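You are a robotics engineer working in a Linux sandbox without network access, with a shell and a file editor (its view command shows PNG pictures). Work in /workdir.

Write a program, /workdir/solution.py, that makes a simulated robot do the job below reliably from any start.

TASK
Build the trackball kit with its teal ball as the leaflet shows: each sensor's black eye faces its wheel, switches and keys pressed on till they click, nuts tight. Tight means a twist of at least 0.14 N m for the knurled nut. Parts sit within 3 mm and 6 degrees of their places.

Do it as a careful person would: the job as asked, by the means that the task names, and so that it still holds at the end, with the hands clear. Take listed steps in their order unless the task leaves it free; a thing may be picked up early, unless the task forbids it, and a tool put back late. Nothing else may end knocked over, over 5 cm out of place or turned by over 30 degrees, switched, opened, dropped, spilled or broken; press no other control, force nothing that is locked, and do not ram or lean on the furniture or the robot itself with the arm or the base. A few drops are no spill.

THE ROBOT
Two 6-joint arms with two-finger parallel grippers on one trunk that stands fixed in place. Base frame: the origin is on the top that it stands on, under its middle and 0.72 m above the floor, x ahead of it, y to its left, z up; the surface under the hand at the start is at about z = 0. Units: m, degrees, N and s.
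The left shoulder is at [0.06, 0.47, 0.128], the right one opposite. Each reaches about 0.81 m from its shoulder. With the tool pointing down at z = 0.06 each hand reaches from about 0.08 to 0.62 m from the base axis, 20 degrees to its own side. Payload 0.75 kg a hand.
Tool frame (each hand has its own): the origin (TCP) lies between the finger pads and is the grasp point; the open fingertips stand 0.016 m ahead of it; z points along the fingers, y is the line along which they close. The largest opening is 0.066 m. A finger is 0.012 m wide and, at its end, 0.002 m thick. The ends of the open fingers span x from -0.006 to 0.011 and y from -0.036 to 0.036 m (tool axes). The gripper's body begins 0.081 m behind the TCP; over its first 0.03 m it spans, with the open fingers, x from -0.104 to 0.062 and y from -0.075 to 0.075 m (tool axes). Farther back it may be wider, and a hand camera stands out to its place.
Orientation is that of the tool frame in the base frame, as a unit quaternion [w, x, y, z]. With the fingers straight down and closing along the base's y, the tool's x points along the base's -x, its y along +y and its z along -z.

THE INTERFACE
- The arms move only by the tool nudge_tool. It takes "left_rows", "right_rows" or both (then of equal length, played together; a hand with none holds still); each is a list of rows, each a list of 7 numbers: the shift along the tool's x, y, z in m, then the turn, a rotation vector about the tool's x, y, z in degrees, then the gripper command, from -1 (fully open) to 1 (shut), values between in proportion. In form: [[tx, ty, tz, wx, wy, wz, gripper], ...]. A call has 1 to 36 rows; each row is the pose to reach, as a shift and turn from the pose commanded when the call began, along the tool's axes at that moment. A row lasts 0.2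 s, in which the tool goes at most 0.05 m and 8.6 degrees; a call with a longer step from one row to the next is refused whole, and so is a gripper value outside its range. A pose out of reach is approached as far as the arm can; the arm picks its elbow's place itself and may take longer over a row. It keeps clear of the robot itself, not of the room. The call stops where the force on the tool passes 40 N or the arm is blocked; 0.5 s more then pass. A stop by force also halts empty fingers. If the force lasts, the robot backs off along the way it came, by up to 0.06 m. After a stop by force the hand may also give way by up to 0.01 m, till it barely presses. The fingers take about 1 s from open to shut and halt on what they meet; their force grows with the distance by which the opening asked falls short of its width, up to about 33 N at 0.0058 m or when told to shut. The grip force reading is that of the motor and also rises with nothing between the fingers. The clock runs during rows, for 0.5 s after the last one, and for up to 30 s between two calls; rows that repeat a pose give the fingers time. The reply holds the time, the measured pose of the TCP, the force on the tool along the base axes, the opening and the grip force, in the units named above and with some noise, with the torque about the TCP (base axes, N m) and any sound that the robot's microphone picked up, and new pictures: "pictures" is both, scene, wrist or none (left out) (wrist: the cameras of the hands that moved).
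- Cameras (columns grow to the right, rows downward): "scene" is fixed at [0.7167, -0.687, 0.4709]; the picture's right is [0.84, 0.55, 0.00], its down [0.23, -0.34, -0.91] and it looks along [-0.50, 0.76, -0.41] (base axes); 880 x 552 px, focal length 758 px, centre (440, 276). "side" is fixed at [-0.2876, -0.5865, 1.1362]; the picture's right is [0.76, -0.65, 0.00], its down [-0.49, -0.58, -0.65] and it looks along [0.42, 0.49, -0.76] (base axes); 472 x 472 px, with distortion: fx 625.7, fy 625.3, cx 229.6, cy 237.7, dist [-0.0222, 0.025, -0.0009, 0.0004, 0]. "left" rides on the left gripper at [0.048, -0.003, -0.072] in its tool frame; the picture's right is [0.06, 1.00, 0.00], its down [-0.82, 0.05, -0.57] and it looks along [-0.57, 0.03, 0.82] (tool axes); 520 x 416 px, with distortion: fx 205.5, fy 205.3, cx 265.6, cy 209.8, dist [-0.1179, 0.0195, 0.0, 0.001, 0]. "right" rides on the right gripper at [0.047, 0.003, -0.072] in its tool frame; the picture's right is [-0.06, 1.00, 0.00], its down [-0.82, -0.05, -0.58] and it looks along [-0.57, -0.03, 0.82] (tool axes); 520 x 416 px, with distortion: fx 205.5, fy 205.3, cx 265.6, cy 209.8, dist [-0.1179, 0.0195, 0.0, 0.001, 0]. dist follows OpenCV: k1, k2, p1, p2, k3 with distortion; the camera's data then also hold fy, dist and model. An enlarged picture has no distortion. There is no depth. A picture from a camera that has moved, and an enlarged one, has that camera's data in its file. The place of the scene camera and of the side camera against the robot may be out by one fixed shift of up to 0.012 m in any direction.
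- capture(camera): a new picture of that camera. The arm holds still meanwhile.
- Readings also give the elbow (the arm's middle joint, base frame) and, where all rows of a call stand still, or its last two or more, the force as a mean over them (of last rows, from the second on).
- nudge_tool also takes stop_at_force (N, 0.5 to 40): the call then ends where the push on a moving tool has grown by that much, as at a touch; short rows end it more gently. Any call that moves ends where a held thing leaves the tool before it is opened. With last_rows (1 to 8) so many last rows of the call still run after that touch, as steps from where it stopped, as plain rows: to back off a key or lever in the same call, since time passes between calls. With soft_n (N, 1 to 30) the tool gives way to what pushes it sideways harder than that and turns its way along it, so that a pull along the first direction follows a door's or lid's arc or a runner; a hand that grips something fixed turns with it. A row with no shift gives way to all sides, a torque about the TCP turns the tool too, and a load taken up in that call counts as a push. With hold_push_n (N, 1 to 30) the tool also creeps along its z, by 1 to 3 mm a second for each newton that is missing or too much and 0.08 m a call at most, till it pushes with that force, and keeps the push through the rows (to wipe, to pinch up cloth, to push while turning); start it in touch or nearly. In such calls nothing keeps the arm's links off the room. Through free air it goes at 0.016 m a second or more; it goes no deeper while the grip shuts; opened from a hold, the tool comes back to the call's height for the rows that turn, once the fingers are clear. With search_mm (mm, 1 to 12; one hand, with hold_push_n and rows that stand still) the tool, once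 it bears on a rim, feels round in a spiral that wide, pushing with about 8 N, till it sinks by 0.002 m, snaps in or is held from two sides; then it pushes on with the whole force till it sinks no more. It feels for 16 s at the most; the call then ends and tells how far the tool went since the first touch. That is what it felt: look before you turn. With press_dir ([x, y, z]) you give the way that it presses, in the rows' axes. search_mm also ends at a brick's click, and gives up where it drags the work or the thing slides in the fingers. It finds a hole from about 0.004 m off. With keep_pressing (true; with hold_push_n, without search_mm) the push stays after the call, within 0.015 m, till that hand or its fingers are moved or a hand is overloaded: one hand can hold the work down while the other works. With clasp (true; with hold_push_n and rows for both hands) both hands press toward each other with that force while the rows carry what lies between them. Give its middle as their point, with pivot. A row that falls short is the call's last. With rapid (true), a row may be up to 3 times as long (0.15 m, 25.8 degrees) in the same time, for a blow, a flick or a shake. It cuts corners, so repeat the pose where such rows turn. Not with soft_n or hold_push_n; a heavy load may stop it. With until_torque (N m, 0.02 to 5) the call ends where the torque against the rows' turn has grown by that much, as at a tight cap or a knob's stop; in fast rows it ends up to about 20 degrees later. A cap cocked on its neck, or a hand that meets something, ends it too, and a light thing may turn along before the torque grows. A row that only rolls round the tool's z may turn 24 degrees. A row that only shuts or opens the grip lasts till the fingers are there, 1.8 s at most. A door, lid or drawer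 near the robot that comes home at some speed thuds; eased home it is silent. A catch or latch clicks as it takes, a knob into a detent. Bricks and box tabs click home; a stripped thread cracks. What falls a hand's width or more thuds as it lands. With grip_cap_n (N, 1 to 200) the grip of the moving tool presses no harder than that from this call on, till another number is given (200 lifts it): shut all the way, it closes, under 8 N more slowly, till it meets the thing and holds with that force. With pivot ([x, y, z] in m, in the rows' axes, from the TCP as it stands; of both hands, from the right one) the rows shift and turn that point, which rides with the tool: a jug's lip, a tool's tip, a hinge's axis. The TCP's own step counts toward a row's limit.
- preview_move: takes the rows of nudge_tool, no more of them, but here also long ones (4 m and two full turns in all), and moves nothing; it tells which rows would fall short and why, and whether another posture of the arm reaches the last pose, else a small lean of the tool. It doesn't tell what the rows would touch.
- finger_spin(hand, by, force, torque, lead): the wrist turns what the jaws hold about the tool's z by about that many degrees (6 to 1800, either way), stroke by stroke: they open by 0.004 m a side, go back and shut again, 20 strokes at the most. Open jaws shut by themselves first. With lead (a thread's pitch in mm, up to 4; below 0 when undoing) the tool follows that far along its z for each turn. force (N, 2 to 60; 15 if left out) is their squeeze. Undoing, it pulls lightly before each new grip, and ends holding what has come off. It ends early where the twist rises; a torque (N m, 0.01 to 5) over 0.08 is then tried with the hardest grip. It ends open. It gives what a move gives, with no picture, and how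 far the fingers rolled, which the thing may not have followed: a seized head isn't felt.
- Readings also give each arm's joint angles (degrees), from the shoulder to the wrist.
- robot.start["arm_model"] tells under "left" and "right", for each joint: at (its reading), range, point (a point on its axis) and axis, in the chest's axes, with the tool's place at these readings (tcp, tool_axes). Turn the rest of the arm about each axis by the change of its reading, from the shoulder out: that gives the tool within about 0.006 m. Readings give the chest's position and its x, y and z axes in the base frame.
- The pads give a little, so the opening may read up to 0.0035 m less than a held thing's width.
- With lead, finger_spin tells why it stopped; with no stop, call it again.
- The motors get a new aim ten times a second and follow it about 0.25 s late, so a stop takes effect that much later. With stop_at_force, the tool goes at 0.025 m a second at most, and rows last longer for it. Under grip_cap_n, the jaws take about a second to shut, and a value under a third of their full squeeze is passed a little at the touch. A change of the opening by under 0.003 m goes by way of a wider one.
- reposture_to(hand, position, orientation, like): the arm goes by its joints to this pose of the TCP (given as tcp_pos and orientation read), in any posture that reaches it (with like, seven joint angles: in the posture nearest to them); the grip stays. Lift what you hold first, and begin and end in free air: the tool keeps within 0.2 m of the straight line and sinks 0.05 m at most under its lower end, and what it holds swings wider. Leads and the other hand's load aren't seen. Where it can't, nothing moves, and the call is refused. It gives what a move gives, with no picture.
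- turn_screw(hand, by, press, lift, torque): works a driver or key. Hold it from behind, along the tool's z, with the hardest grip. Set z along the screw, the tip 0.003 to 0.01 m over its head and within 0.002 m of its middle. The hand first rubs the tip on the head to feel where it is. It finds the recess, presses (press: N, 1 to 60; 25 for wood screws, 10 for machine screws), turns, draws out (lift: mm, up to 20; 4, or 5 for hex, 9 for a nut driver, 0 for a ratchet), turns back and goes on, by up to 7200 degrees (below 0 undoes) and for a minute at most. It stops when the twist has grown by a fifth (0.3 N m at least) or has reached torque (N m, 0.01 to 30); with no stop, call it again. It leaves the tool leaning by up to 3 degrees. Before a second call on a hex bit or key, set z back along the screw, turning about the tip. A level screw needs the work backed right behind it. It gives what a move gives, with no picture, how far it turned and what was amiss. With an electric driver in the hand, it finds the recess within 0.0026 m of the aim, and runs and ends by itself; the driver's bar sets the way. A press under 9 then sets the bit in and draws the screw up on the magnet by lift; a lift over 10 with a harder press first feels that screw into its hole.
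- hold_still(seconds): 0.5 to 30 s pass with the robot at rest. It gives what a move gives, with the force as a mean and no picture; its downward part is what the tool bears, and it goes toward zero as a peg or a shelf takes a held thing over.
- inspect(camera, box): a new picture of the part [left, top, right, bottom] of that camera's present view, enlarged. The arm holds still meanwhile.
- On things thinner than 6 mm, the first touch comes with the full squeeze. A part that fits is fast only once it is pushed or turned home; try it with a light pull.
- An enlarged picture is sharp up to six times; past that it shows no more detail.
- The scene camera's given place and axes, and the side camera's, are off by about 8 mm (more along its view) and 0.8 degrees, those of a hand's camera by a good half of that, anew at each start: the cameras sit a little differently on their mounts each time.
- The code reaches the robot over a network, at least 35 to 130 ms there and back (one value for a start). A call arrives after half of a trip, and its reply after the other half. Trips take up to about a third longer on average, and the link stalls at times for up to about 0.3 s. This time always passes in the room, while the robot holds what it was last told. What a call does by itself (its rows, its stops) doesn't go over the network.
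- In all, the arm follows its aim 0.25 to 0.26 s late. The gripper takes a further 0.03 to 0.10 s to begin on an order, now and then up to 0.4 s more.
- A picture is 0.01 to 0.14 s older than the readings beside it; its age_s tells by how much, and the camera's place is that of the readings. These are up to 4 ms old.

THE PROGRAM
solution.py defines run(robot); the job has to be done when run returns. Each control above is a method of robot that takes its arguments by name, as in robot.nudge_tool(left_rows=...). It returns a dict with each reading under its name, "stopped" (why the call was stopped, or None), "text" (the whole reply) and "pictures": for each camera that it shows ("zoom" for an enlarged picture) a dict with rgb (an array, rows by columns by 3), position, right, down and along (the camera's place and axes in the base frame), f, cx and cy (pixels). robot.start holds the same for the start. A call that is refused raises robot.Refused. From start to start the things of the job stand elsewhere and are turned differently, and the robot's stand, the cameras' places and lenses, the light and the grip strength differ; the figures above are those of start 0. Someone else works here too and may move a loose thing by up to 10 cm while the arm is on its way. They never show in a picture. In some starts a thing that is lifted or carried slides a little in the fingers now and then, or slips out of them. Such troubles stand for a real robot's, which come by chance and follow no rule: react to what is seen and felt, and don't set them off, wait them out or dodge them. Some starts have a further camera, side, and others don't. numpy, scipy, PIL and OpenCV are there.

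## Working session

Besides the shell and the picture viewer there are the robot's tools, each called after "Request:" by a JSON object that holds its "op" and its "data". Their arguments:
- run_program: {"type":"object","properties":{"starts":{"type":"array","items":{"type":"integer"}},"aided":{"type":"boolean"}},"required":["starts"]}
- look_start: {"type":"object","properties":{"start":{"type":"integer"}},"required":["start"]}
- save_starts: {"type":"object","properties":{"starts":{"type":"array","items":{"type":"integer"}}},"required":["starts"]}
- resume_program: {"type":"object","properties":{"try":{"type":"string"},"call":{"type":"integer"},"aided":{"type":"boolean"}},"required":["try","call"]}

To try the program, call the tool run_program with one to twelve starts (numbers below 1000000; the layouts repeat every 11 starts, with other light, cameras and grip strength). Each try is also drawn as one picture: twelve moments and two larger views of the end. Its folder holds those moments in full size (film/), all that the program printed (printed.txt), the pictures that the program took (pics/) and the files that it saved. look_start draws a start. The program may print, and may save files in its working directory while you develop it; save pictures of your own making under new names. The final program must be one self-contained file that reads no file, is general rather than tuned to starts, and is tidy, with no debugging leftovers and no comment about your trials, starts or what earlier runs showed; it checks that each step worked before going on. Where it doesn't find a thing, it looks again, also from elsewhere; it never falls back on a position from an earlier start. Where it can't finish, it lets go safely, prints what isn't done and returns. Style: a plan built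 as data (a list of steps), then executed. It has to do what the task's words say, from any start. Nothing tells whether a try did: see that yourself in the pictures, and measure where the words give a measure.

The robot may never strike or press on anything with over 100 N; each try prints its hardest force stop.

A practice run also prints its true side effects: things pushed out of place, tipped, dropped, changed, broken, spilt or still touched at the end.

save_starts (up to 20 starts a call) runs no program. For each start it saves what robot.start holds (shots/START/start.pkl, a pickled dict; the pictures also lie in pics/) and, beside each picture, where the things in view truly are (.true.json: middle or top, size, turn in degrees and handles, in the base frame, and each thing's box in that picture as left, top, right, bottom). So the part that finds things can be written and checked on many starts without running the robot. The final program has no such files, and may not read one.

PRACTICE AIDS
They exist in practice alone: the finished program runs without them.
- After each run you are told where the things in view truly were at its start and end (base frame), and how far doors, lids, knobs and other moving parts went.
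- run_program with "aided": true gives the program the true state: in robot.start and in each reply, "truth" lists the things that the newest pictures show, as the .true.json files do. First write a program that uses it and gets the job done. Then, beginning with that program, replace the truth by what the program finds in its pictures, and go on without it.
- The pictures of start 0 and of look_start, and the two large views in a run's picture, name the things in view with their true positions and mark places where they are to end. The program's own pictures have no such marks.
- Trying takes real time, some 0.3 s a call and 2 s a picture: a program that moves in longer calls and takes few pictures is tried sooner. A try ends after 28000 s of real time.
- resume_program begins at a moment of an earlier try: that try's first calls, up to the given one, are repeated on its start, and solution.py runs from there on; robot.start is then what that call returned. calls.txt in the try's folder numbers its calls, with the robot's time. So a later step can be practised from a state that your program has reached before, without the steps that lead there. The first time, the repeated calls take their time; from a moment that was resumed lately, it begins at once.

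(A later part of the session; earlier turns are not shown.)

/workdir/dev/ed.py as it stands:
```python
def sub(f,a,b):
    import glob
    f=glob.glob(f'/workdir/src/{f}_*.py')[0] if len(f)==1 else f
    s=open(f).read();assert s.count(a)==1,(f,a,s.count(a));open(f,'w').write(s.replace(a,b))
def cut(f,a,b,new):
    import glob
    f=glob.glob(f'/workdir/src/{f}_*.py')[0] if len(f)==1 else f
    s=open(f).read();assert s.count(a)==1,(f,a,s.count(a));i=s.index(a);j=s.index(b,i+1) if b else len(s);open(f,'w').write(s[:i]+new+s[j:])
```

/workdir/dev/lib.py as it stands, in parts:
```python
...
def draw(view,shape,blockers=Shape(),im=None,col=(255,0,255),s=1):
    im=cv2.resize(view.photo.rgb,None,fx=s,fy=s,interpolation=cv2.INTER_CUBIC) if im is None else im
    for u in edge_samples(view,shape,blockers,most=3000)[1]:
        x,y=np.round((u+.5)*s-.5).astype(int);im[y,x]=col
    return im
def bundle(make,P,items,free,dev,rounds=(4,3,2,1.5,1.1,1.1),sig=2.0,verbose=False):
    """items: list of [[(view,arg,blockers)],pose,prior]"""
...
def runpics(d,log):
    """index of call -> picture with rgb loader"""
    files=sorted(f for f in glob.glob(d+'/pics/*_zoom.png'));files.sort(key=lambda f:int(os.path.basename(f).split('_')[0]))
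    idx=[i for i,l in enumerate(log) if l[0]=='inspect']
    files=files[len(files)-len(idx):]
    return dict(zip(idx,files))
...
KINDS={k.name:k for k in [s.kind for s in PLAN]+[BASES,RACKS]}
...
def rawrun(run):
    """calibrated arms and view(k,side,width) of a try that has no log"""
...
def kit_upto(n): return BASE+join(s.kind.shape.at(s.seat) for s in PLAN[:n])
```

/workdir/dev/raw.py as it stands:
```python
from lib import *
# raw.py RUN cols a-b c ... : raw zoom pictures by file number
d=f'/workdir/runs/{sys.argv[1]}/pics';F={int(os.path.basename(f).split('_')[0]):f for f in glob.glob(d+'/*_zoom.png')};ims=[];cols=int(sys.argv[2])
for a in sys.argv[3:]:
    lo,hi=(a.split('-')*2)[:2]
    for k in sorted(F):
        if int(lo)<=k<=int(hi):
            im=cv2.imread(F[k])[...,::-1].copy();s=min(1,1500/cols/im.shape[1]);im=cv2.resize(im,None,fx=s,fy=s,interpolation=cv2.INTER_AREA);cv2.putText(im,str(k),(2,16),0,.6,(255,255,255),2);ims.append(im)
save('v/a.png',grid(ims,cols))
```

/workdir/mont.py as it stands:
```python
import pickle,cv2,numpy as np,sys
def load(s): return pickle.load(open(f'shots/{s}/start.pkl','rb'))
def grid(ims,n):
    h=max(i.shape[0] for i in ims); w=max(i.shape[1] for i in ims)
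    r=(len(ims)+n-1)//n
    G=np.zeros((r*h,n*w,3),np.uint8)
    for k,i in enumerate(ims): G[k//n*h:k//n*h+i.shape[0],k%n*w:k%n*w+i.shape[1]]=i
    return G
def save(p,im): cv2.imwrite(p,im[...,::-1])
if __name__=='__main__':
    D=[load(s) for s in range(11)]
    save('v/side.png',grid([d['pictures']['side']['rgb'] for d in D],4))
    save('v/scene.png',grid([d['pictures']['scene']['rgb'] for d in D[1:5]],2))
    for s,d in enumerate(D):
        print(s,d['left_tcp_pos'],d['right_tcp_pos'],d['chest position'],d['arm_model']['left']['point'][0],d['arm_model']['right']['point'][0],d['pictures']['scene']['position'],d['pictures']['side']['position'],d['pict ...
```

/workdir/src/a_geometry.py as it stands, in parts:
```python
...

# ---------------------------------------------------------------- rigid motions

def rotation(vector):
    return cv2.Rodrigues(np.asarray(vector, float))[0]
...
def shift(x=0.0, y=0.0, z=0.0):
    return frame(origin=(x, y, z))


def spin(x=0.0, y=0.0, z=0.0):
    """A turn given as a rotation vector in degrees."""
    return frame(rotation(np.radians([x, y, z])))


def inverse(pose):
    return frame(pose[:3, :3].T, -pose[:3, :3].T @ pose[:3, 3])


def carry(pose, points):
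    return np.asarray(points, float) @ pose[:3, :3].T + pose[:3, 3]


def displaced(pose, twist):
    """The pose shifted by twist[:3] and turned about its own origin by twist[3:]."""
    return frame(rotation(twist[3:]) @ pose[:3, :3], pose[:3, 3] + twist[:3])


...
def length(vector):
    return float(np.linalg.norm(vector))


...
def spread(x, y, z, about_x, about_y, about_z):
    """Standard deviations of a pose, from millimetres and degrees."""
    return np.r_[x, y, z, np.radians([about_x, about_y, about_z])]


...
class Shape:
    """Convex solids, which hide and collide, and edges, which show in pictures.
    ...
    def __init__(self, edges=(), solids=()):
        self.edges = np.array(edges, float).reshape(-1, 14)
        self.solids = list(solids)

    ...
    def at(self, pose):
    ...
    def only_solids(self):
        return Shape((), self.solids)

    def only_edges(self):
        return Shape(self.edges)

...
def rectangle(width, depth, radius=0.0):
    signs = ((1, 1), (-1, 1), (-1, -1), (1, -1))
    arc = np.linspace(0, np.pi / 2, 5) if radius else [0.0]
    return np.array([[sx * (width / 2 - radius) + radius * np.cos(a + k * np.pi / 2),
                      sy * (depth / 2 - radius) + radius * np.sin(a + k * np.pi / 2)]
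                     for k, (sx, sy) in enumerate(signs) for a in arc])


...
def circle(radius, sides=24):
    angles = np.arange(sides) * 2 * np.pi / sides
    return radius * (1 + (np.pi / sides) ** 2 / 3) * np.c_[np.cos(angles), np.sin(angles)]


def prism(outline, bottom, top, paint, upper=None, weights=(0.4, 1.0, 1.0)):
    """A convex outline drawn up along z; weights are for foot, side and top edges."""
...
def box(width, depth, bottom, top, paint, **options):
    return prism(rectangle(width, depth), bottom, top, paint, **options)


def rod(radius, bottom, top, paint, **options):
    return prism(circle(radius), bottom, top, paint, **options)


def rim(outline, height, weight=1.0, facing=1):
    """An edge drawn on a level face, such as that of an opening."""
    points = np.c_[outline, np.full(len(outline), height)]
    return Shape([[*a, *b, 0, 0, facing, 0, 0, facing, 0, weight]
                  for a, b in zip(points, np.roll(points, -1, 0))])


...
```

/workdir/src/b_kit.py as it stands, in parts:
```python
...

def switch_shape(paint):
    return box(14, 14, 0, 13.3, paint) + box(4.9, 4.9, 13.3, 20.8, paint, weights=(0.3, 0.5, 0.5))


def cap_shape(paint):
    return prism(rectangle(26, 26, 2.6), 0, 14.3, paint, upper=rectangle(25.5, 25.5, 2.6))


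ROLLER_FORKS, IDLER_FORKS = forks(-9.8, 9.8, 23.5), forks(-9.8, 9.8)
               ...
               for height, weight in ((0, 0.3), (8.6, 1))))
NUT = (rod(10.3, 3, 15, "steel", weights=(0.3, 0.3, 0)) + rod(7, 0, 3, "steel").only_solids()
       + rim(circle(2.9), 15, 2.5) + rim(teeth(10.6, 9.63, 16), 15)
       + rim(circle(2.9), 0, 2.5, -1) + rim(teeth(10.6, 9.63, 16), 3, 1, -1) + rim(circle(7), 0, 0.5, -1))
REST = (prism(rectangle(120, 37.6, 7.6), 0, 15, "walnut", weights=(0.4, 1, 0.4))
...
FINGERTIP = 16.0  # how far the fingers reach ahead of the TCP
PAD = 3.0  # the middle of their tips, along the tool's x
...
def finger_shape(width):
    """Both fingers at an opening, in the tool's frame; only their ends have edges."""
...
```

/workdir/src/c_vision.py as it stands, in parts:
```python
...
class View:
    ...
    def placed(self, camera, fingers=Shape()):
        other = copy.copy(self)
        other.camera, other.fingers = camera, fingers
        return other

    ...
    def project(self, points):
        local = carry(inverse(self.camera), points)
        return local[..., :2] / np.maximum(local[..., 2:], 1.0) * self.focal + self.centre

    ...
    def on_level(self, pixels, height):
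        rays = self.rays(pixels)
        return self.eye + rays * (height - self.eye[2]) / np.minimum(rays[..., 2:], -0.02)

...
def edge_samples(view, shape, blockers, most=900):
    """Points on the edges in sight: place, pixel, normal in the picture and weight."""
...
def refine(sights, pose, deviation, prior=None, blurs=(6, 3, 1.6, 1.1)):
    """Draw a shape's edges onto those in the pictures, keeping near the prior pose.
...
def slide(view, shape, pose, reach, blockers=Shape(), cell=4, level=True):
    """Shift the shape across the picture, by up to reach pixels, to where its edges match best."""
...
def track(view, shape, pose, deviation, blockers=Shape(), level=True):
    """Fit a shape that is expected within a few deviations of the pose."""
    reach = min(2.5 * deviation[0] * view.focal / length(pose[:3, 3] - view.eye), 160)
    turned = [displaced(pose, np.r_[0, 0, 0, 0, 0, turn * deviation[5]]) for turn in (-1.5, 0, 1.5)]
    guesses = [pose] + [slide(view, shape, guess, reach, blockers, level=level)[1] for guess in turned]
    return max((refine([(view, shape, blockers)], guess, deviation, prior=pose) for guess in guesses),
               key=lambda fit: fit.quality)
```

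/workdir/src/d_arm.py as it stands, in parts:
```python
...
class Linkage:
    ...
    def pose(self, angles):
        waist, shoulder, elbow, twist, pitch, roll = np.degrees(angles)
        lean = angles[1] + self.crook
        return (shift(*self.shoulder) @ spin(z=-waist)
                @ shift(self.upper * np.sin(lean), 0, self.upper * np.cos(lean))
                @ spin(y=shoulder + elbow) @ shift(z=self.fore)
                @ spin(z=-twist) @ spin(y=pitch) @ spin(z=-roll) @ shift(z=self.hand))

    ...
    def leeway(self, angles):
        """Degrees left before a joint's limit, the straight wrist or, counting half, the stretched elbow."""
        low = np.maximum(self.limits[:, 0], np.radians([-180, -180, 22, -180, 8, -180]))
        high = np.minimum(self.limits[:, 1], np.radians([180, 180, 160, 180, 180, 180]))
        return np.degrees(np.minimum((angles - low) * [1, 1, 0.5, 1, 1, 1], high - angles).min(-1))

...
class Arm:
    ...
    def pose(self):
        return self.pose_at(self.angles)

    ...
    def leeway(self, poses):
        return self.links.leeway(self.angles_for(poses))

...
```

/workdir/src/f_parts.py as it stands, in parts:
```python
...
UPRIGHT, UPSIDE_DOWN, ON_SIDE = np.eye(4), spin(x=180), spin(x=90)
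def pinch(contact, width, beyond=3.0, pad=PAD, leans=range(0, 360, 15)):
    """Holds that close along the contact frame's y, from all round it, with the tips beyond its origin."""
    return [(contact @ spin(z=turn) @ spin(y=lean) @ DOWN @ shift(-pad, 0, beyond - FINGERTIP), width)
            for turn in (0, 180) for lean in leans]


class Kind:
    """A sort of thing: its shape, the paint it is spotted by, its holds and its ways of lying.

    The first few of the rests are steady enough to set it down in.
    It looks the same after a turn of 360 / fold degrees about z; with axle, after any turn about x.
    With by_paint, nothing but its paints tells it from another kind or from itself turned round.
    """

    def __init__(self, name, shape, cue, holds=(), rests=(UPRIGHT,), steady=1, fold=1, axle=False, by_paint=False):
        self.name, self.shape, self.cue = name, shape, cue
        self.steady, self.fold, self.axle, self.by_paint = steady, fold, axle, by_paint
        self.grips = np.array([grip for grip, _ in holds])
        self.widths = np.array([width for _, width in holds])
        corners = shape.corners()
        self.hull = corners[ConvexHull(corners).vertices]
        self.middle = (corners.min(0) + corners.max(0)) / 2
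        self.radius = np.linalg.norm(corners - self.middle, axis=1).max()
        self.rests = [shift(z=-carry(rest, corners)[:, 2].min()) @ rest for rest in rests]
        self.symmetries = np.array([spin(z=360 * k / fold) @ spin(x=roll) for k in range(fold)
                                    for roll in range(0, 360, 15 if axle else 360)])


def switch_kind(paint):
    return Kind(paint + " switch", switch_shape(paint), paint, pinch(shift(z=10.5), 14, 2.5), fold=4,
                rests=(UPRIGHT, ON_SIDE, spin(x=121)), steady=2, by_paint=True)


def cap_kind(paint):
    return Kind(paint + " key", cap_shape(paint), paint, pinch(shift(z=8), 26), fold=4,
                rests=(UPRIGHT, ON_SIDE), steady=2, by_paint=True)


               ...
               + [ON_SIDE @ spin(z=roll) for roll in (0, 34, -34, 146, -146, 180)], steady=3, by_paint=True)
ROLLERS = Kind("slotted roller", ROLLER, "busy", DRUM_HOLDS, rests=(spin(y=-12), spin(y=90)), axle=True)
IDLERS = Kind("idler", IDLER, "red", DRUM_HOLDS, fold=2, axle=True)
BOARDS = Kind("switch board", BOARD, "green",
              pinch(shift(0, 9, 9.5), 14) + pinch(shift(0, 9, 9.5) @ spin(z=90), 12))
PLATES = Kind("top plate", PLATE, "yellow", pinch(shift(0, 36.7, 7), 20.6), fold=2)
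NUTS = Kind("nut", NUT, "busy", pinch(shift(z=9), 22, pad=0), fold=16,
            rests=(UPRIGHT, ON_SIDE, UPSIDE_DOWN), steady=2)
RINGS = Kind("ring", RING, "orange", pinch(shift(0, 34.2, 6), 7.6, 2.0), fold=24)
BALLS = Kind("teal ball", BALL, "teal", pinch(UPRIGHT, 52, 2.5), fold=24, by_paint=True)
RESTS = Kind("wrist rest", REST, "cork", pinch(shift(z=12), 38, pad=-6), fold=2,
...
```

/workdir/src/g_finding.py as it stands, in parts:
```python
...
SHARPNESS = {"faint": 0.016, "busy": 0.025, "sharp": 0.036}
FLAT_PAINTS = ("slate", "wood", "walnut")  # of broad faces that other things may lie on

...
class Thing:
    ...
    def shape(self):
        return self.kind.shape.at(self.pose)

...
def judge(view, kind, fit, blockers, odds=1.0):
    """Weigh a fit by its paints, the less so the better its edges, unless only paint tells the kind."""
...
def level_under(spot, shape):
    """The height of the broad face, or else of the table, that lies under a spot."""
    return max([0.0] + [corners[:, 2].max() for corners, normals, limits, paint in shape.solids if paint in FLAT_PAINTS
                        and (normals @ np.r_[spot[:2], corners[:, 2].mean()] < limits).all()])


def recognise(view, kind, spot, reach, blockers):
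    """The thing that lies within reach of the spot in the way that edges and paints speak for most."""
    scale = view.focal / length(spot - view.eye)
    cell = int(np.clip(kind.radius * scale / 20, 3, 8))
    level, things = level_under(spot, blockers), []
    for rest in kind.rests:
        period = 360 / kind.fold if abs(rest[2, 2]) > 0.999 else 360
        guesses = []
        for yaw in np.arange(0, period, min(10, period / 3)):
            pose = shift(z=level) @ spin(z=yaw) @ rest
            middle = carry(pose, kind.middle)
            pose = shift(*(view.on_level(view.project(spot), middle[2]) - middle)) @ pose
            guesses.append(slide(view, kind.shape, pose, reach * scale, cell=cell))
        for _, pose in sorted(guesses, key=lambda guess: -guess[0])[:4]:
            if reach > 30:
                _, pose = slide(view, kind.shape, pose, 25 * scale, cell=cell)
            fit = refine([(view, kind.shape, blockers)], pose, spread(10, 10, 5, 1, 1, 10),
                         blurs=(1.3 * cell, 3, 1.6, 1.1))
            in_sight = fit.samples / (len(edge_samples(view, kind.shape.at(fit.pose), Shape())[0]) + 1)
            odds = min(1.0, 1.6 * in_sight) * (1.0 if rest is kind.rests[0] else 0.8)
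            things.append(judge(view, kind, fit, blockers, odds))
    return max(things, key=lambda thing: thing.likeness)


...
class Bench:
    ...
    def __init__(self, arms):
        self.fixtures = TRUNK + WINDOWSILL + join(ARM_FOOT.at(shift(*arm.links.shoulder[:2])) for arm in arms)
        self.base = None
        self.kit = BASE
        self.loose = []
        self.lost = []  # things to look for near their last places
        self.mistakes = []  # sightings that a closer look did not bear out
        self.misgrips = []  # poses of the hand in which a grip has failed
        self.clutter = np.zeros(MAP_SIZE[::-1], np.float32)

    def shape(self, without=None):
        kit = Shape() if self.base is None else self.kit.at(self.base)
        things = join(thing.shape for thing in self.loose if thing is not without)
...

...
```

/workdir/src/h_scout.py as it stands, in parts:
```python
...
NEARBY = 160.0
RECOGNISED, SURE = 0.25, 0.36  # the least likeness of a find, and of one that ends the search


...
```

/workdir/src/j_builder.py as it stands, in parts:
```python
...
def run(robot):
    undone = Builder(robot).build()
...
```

View /workdir/dev/v/a.png

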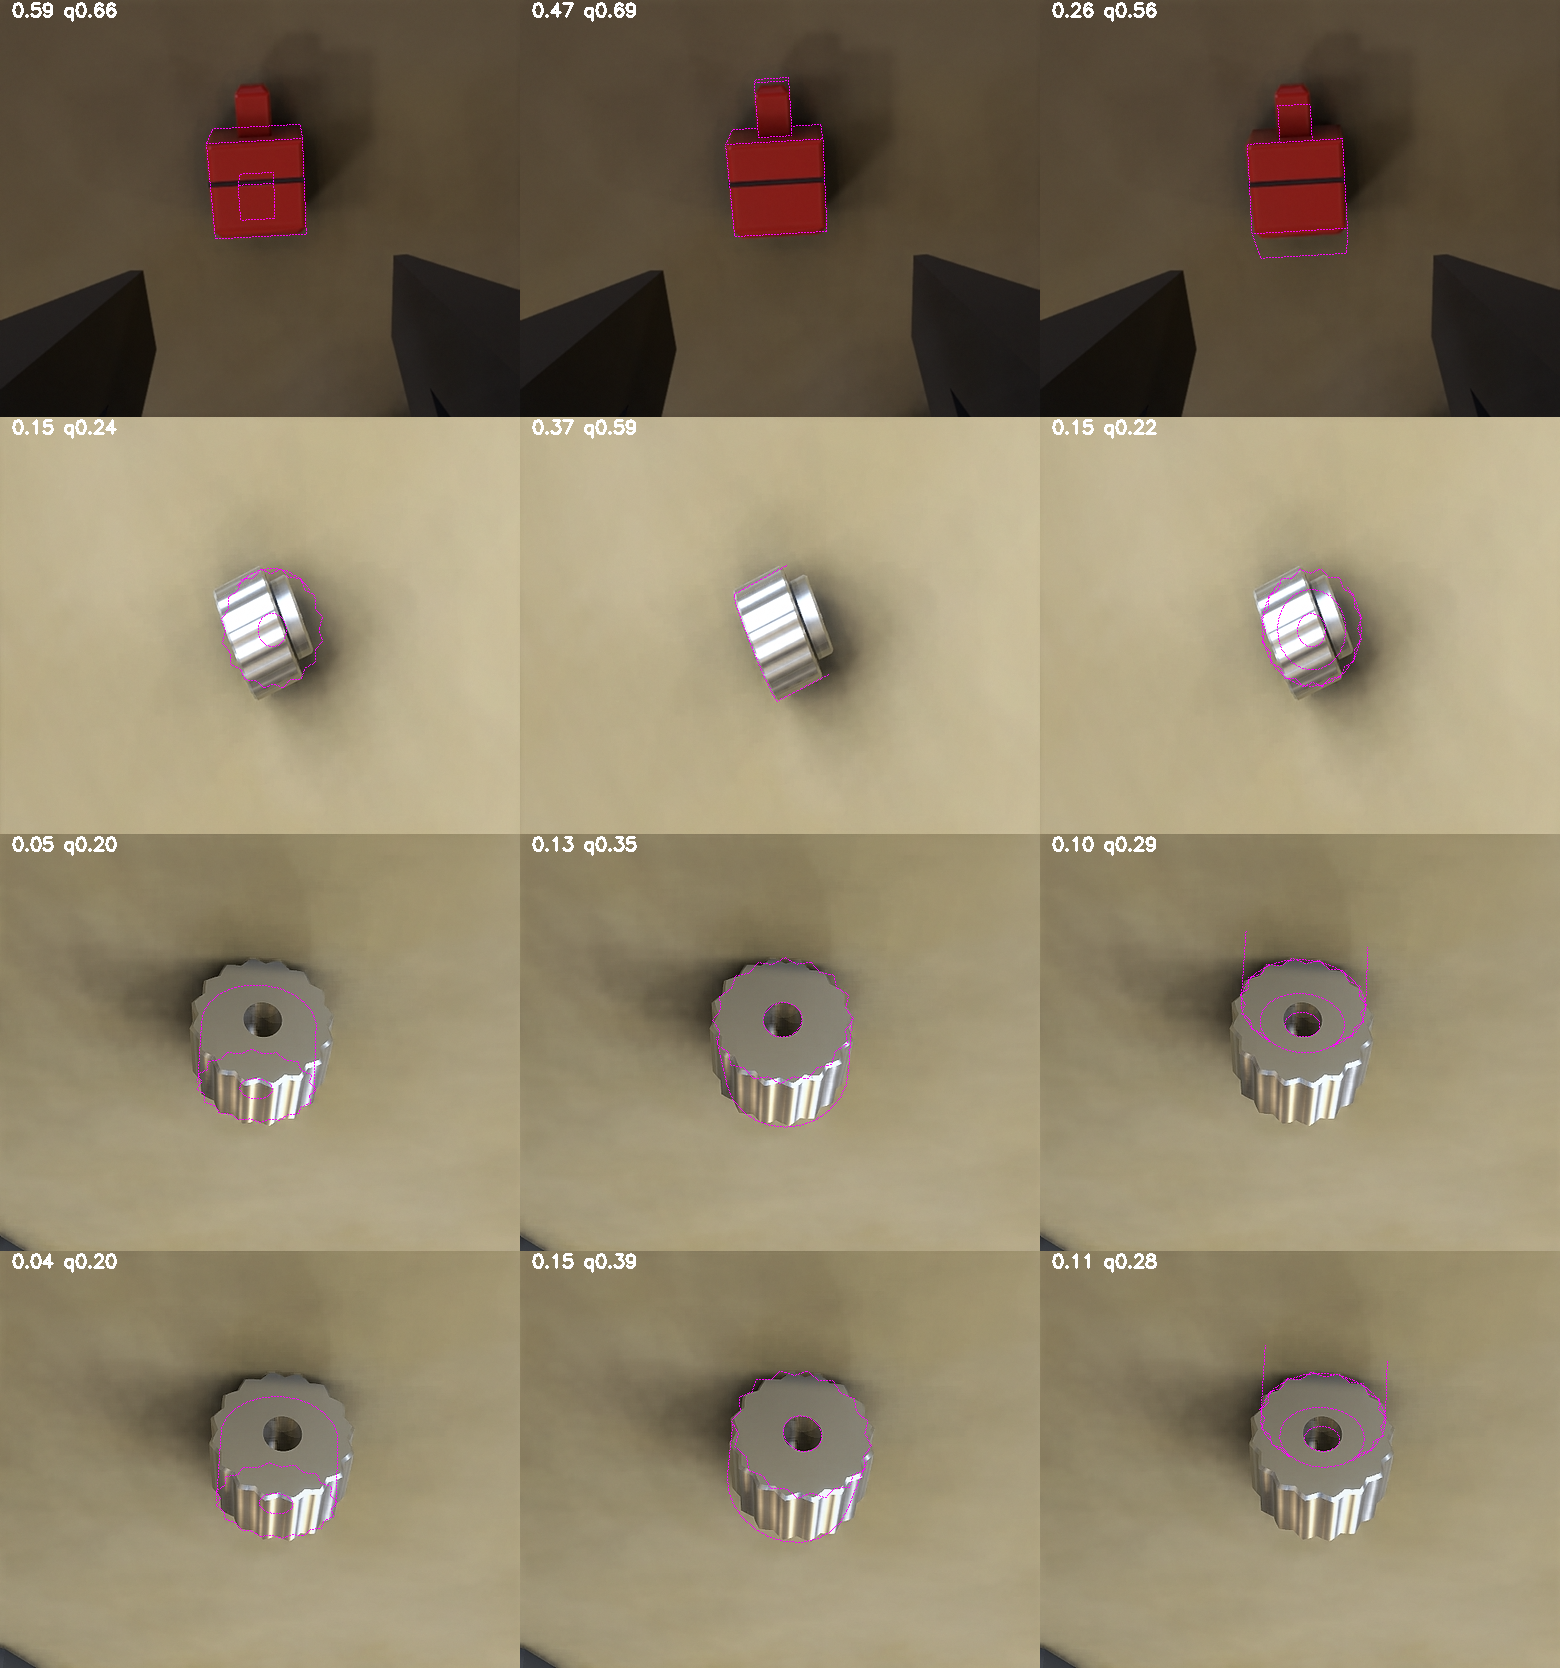

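```bash
cd /workdir/dev; cat > t1.py <<'E'
from lib import *
A,view,base=rawrun('036_start302');ims=[];a=A['left'];K=KINDS['red switch']
v=view(497,'left',28);t=recognise(v,K,np.array([452,-69,10.]),20,Shape());ims.append(draw(v,t.shape));h=inverse(a.pose)@t.pose;print(h,a.leeway(a.pose))
v=view(505,'left',13.5);print(np.degrees(a.angles),a.leeway(a.pose),a.leeway(shift(z=-31)@a.pose));v=v.placed(a.mount,finger_shape(13.5).only_solids())
g=min((inverse(s@x) for s in K.symmetries for x in K.grips),key=lambda x:length(x-h));print(g)
f=track(v,K.shape,g,spread(1.5,.7,1.2,3,4,2),level=False);print(f.quality);ims.append(draw(v,K.shape.at(f.pose)))
pivot=shift(PAD,0,FINGERTIP-3)
F=[track(v,K.shape,pivot@spin(y=s)@inverse(pivot)@g,spread(4,.7,3,3,5,2),level=False) for s in range(-36,37,9)];print([round(f.quality,2) for f in F])
f=max(F,key=lambda f:f.quality);ims.append(draw(v,K.shape.at(f.pose)))
save('v/b.png',grid(ims,3))
E
python3 t1.py; ls ../runs/036_start306/pics | grep png | sort -n | sed 's/_zoom.png//' | awk '$1>700 && $1<1004' | tr '\n' ' '; python3 raw.py 036_start306 7 740-960
```

```text
[[ -0.01  -0.34   0.94 -22.38]
 [ -1.     0.02   0.    10.42]
 [ -0.02  -0.94  -0.34  51.71]
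 [  0.     0.     0.     1.  ]] -3.44507136209782
[ 68.13  41.25  57.16  -6.51  93.13 149.4 ] 17.577747148450886 19.146189028771833
[[-0.   -0.87  0.5  -2.25]
 [-1.    0.    0.    0.  ]
 [-0.   -0.5  -0.87 22.59]
 [ 0.    0.    0.    1.  ]]
0.6303084452900828
[np.float64(0.51), np.float64(0.52), np.float64(0.48), np.float64(0.61), np.float64(0.67), np.float64(0.61), np.float64(0.67), np.float64(0.67), np.float64(0.67)]
701 704 710 716 717 721 722 737 742 743 747 749 754 761 762 767 768 777 782 783 789 790 793 795 802 809 810 819 820 829 834 835 844 851 860 869 879 888 897 907 916 925 941 942 946 948 952 959 975 977 983 990 991 997 998 
```

View /workdir/dev/v/b.png

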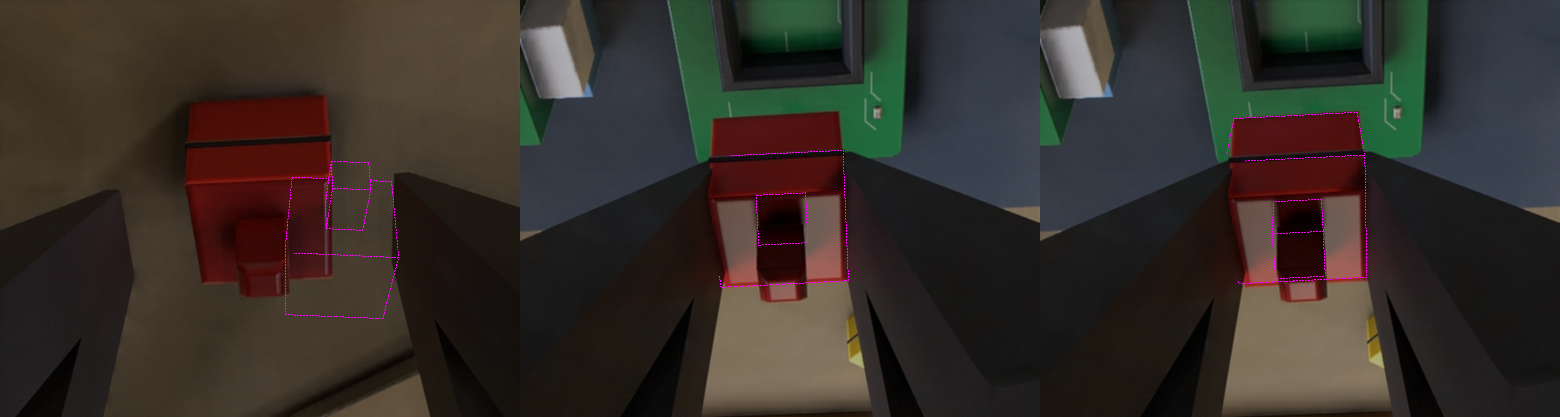

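View /workdir/dev/v/a.png

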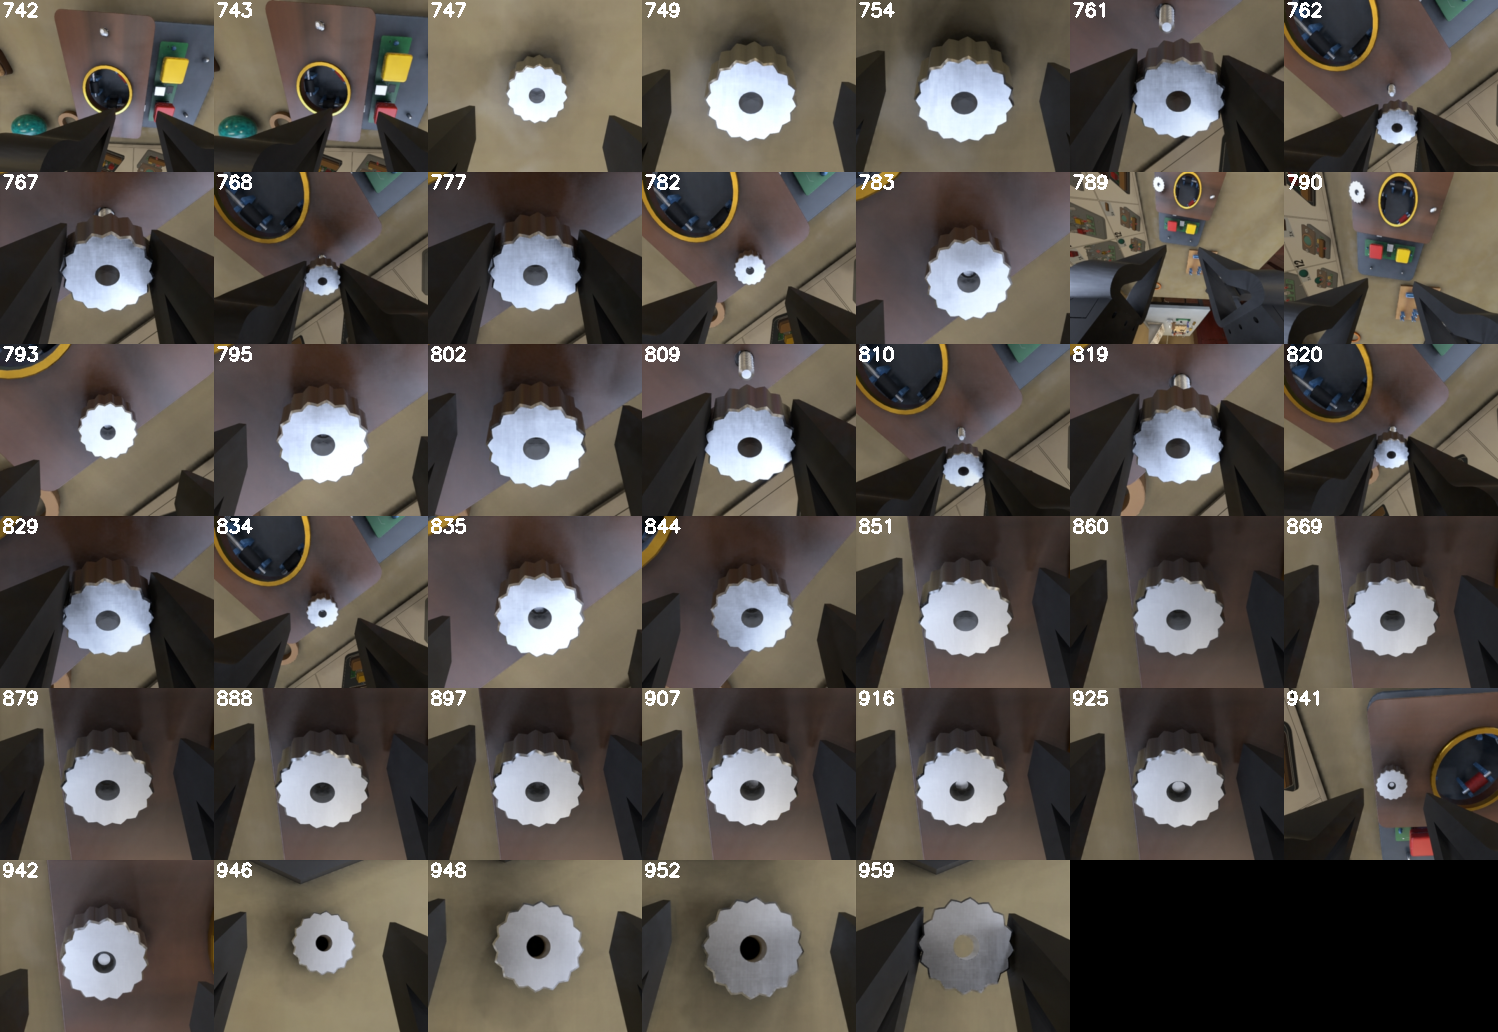

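```bash
cd /workdir/dev; cat > t1.py <<'E'
from lib import *
A,view,base=rawrun('036_start302');K=KINDS['red switch'];items=[]
def make(P):
    return (box(P['w'],P['w'],0,P['h'],'red',weights=(1,1,1))+box(P['w'],P['w'],P['b0'],P['b1'],'red',weights=(1,0,1)).only_edges()
      +box(P['s'],P['s'],P['h'],P['c'],'red',weights=(.3,1,.5))+prism(rectangle(P['s'],P['s']),P['c'],P['t'],'red',upper=rectangle(P['u'],P['u']),weights=(0,1,1)))
P=dict(w=14,h=13.3,b0=7.4,b1=8.2,s=4.9,c=19.6,t=20.8,u=3.2);K.shape=make(P)
for k,h in ((530,'left'),(532,'left'),(537,'left'),(489,'right'),(491,'right'),(497,'right'),(577,'left')):
    v=view(k,h,28);spot=v.on_level(np.array([260,208]),10 if k<570 else 30);t=recognise(v,K,spot,20,Shape() if k<570 else box(400,400,0,22,'slate').at(base));print(k,t.likeness,t.pose[2,:])
    items.append([[(v,None,Shape())],t.pose,t.pose])
P=bundle(make,P,items,['h','b0','b1','s','c','t','u'],spread(5,5,8,3,3,3))
save('v/a.png',grid([draw(i[0][0][0],make(P).at(i[1])) for i in items],4))
E
python3 t1.py
```

```text
530 0.47483371688009857 [-0.    1.    0.01 10.53]
532 0.4772969773347414 [0.   1.   0.01 5.84]
537 0.4826268831619534 [0.01 1.   0.03 6.78]
489 0.6516212150009176 [-0.   -0.09  1.    3.28]
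491 0.6100792126453081 [ 0.01 -0.05  1.    3.9 ]
497 0.5405002533310351 [ 0.01 -0.03  1.    3.74]
577 0.43807988534901326 [ 0.01  1.   -0.01 25.21]
q 0.75 0.71 {'w': 14.0, 'h': 13.36, 'b0': 7.32, 'b1': 8.0, 's': 5.01, 'c': 19.51, 't': 20.36, 'u': 3.45} loose {}
```

View /workdir/dev/v/a.png

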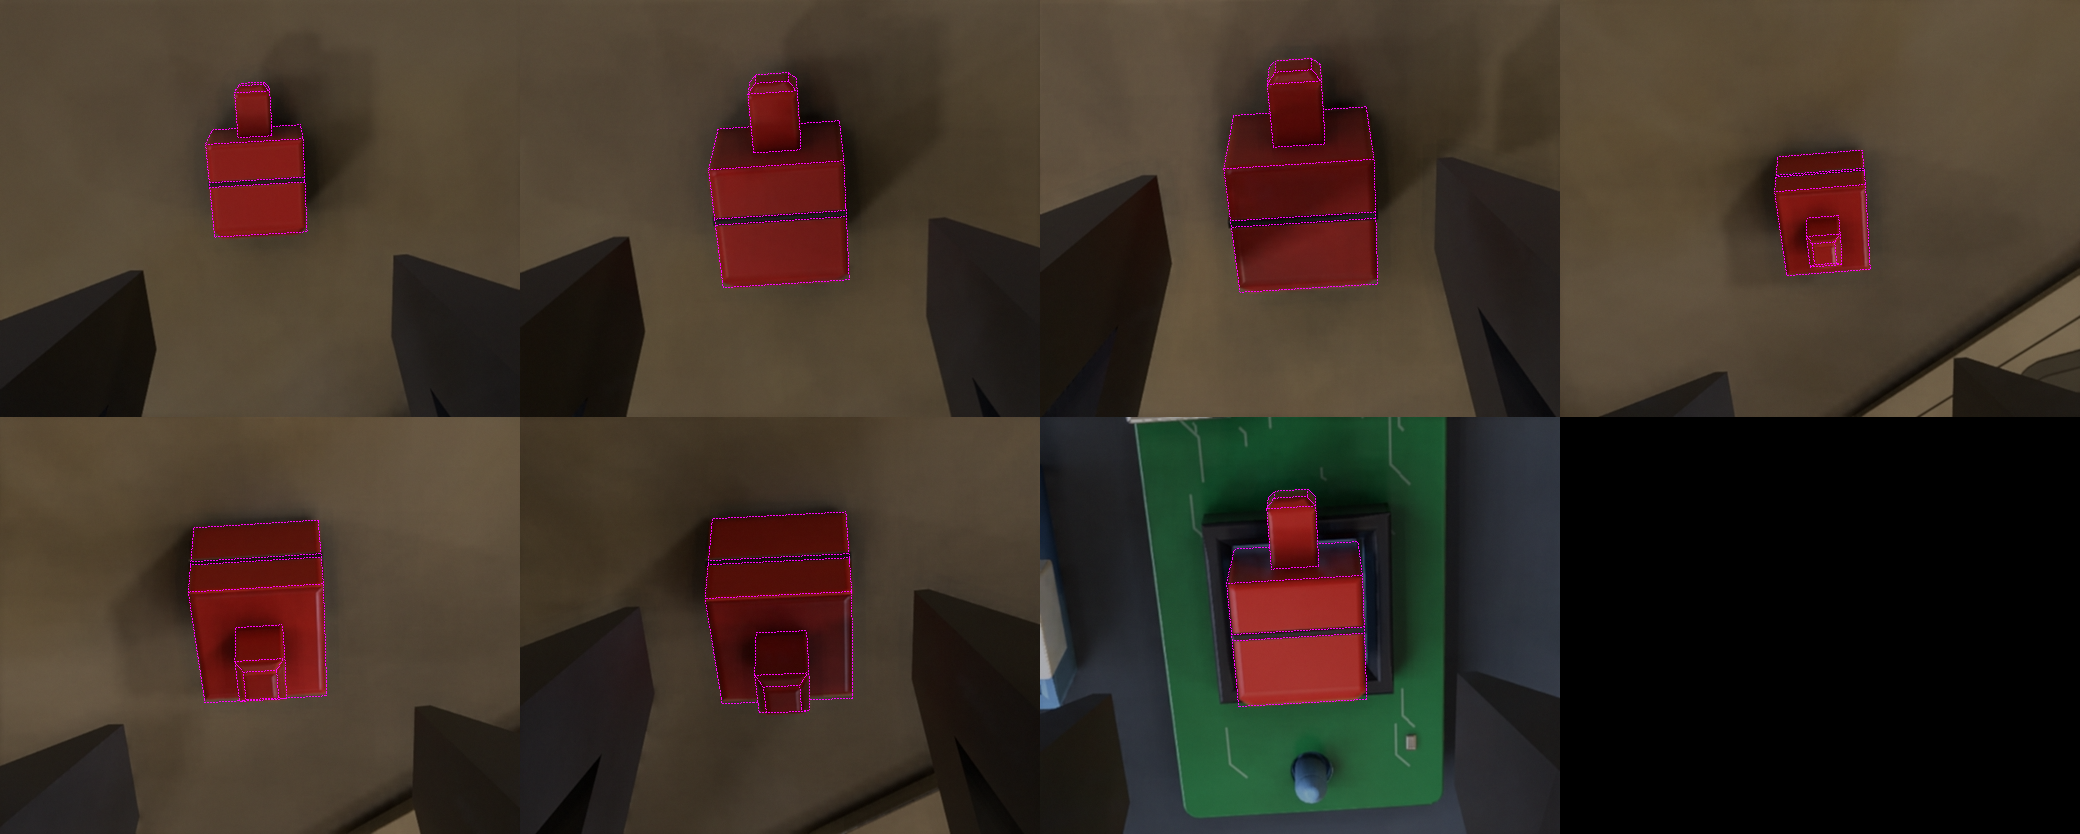

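```bash
cd /workdir/dev; python3 - <<'E'
from ed import *
cut('b','def switch_shape(paint):','def cap_shape','''def switch_shape(paint):
    band = box(14, 14, 7.3, 8, paint, weights=(1, 0, 1)).only_edges()
    stem = (box(5, 5, 13.3, 19.5, paint, weights=(0.3, 0.7, 0.3))
            + prism(rectangle(5, 5), 19.5, 20.4, paint, upper=rectangle(3.5, 3.5), weights=(0, 0.3, 0.3)))
    return box(14, 14, 0, 13.3, paint, weights=(0.6, 1, 1)) + band + stem


''')
sub('b','''rod(7, 0, 3, "steel").only_solids()''','''rod(7, 0, 3, "steel", weights=(0.5, 0.5, 0))''')
sub('b',''' + rim(circle(7), 0, 0.5, -1))''',''')''')
sub('c','''    turned = [displaced(pose, np.r_[0, 0, 0, 0, 0, turn * deviation[5]]) for turn in (-1.5, 0, 1.5)]
''','''    turned = [pose @ spin(z=turn * np.degrees(deviation[5])) for turn in (-1.5, 0, 1.5)]
''')
sub('f','spin(x=121)','spin(x=126)')
sub('f','''    The first few of the rests are steady enough to set it down in.
''','''    The first few of the rests are steady enough to set it down in; after a fall it may lie tilted by up to askew.
''')
sub('f','''    def __init__(self, name, shape, cue, holds=(), rests=(UPRIGHT,), steady=1, fold=1, axle=False, by_paint=False):
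''','''    def __init__(self, name, shape, cue, holds=(), rests=(UPRIGHT,), steady=1, askew=180, fold=1, axle=False,
                 by_paint=False):
''')
sub('f','''        self.rests = [shift(z=-carry(rest, corners)[:, 2].min()) @ rest for rest in rests]
''','''        self.rests = [self.grounded(rest) for rest in rests]
        self.tilts = [self.grounded(spin(y=tilt) @ spin(z=turn)) for tilt in range(0, askew + 1, 18)
                      for turn in np.arange(0, 360 / fold, 180 if axle else 18 / max(np.sin(np.radians(tilt)), 0.01))]
''')
sub('f','''                                    for roll in range(0, 360, 15 if axle else 360)])
''','''                                    for roll in range(0, 360, 15 if axle else 360)])

    def grounded(self, pose):
        return shift(z=-carry(pose, self.hull)[:, 2].min()) @ pose
''')
sub('f','''rests=(UPRIGHT, ON_SIDE), steady=2, by_paint=True)''','''rests=(UPRIGHT, ON_SIDE), steady=2, askew=90, by_paint=True)''')
sub('f','''rests=(spin(y=-12), spin(y=90)), axle=True)''','''rests=(spin(y=-12), spin(y=90)), askew=90, axle=True)''')
sub('f','''DRUM_HOLDS, fold=2, axle=True)''','''DRUM_HOLDS, askew=90, fold=2, axle=True)''')
sub('f','''pinch(shift(0, 9, 9.5), 14) + pinch(shift(0, 9, 9.5) @ spin(z=90), 12))''','''pinch(shift(0, 9, 9.5), 14, 4.0) + pinch(shift(0, 9, 9.5) @ spin(z=90), 12, 4.0), askew=72)''')
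sub('f','''pinch(shift(0, 36.7, 7), 20.6), fold=2)''','''pinch(shift(0, 36.7, 7), 20.6, 4.7), askew=54, fold=2)''')
sub('f','''pinch(shift(z=9), 22, pad=0), fold=16,
            rests=(UPRIGHT, ON_SIDE, UPSIDE_DOWN), steady=2)''','''pinch(shift(z=9), 22, 4.5), fold=16,
            rests=(UPRIGHT, ON_SIDE, ON_SIDE @ spin(z=11), UPSIDE_DOWN), steady=2)''')
sub('f','''7.6, 2.0), fold=24)''','''7.6, 2.0), askew=72, fold=24)''')
sub('f','''52, 2.5), fold=24,''','''52, 2.5), askew=0, fold=24,''')
cut('g','def recognise(','\n\n# ------','''def match_rests(view, kind, rests, spot, reach, blockers):
    """The thing that lies within reach of the spot in the one of the rests that edges and paints speak for most."""
    scale = view.focal / length(spot - view.eye)
    cell = int(np.clip(kind.radius * scale / 20, 3, 8))
    level, guesses, things = level_under(spot, blockers), [], []
    for rest in rests:
        period = 360 / kind.fold if abs(rest[2, 2]) > 0.999 else 360
        turned = []
        for yaw in np.arange(0, period, min(10, period / 3)):
            pose = shift(z=level) @ spin(z=yaw) @ rest
            middle = carry(pose, kind.middle)
            pose = shift(*(view.on_level(view.project(spot), middle[2]) - middle)) @ pose
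            turned.append((*slide(view, kind.shape, pose, reach * scale, cell=cell), rest is kind.rests[0]))
        guesses += sorted(turned, key=lambda guess: -guess[0])[:4]
    for _, pose, usual in sorted(guesses, key=lambda guess: -guess[0])[:60]:
        if reach > 30:
            _, pose = slide(view, kind.shape, pose, 25 * scale, cell=cell)
        deviation = spread(10, 10, 5, 1, 1, 10) if usual else spread(10, 10, 8, 5, 5, 10)
        fit = refine([(view, kind.shape, blockers)], pose, deviation, blurs=(1.3 * cell, 3, 1.6, 1.1))
        in_sight = fit.samples / (len(edge_samples(view, kind.shape.at(fit.pose), Shape())[0]) + 1)
        things.append(judge(view, kind, fit, blockers, min(1.0, 1.6 * in_sight) * (1.0 if usual else 0.8)))
    return max(things, key=lambda thing: thing.likeness)


def recognise(view, kind, spot, reach, blockers, upset=False):
    """The likeliest thing of a kind near the spot; an upset one may lie askew or on top of others."""
    things = [match_rests(view, kind, kind.rests, spot, reach, blockers)]
    if upset and things[0].likeness < EVIDENT:
        things += [match_rests(view, kind, shift(z=height) @ kind.tilts, spot, reach, blockers)
                   for height in ((0, 25) if blockers.solids else (0,))]
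    return max(things, key=lambda thing: thing.likeness)
''')
sub('g','''FLAT_PAINTS = (''','''RECOGNISED, SURE, EVIDENT = 0.25, 0.36, 0.45  # likeness of a find, of one that ends the search, and beyond doubt
FLAT_PAINTS = (''')
sub('h','''RECOGNISED, SURE = 0.25, 0.36  # the least likeness of a find, and of one that ends the search
''','')
sub('g','''        self.mistakes = []''','''        self.upset = []  # kinds of the things that were touched and are not yet seated
        self.mistakes = []''')
E
cat > t1.py <<'E'
from lib import *
import time,cProfile
ims=[]
def one(v,kind,spot,reach,b=Shape()):
    t0=time.time();t=recognise(v,kind,np.array(spot,float),reach,b,True);print(kind.name,len(kind.tilts),round(time.time()-t0,1),round(t.likeness,2),round(t.quality,2),t.middle,t.pose[2,:3])
    im=draw(v,t.shape,b);cv2.putText(im,f'{t.likeness:.2f} q{t.quality:.2f}',(2,16),0,.6,(255,255,255),2);ims.append(im)
A,view,base=rawrun('036_start302');v=view(530,'left',28);one(v,KINDS['red switch'],v.on_level(np.array([260,190]),10),20)
v=view(589,'left',28);one(v,KINDS['red switch'],[266,12,33],20,kit_upto(6).at(base).only_solids())
A,view,base=rawrun('036_start307')
for k,w in((996,66),(1001,36),(1026,36)): one(view(k,'left',w),NUTS,[290,401,10],20)
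A,view,base=rawrun('036_start303');b=kit_upto(10).at(base).only_solids()
for k in (770,771,773,775):
    v=view(k);one(v,PLATES,v.on_level(np.array([260,208]),12),70,b)
save('v/a.png',grid(ims,3))
print({k.name:len(k.tilts) for k in KINDS.values()})
cProfile.run('one(v,PLATES,v.on_level(np.array([260,208]),12),70,b)','/tmp/p');import pstats;pstats.Stats('/tmp/p').sort_stats('tottime').print_stats(8)
E
python3 t1.py | cut -c1-220
```

```text
red switch 37 0.6 0.54 0.77 [395.65 -53.78   9.43] [0.   1.   0.01]
red switch 37 8.0 0.0 0.86 [254.93  13.15  50.73] [-0.93  0.18 -0.31]
nut 16 2.9 0.29 0.6 [286.04 410.48  14.62] [-1.    0.01  0.01]
nut 16 3.6 0.37 0.63 [285.28 409.23   9.95] [ 0.2   0.98 -0.01]
nut 16 3.6 0.37 0.65 [285.31 408.93   9.87] [-0.98  0.19 -0.01]
top plate 20 15.0 0.53 0.75 [257.94  85.18  27.62] [-0.   -0.5   0.86]
top plate 20 12.5 0.54 0.75 [257.92  85.16  27.79] [0.   0.51 0.86]
top plate 20 12.8 0.52 0.75 [258.07  85.15  27.66] [0.   0.51 0.86]
top plate 20 10.5 0.52 0.75 [258.02  85.16  27.59] [-0.   -0.5   0.86]
{'sensor': 134, 'slotted roller': 12, 'idler': 6, 'switch board': 57, 'red switch': 37, 'yellow switch': 37, 'red key': 21, 'yellow key': 21, 'top plate': 20, 'nut': 16, 'ring': 5, 'teal ball': 1, 'wrist rest': 70, 'base
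top plate 20 12.2 0.52 0.75 [258.02  85.16  27.59] [-0.   -0.5   0.86]
Wed Dec 23 03:55:08 2026    /tmp/p

         5487566 function calls (5487560 primitive calls) in 12.251 seconds

   Ordered by: internal time
   List reduced from 280 to 8 due to restriction <8>

   ncalls  tottime  percall  cumtime  percall filename:lineno(function)
     2291    2.790    0.001    5.382    0.002 /workdir/src/a_geometry.py:121(first_hit)
   559376    2.163    0.000    2.163    0.000 {method 'reduce' of 'numpy.ufunc' objects}
     1546    1.972    0.001    5.653    0.004 /workdir/src/c_vision.py:191(slide)
     4464    0.399    0.000    0.830    0.000 /workdir/src/c_vision.py:111(match_edges)
      496    0.373    0.001    1.187    0.002 /workdir/src/c_vision.py:95(edge_profiles)
     2167    0.334    0.000    5.862    0.003 /workdir/src/c_vision.py:67(edge_samples)
    75412    0.315    0.000    0.330    0.000 /workdir/src/a_geometry.py:51(carry)
```

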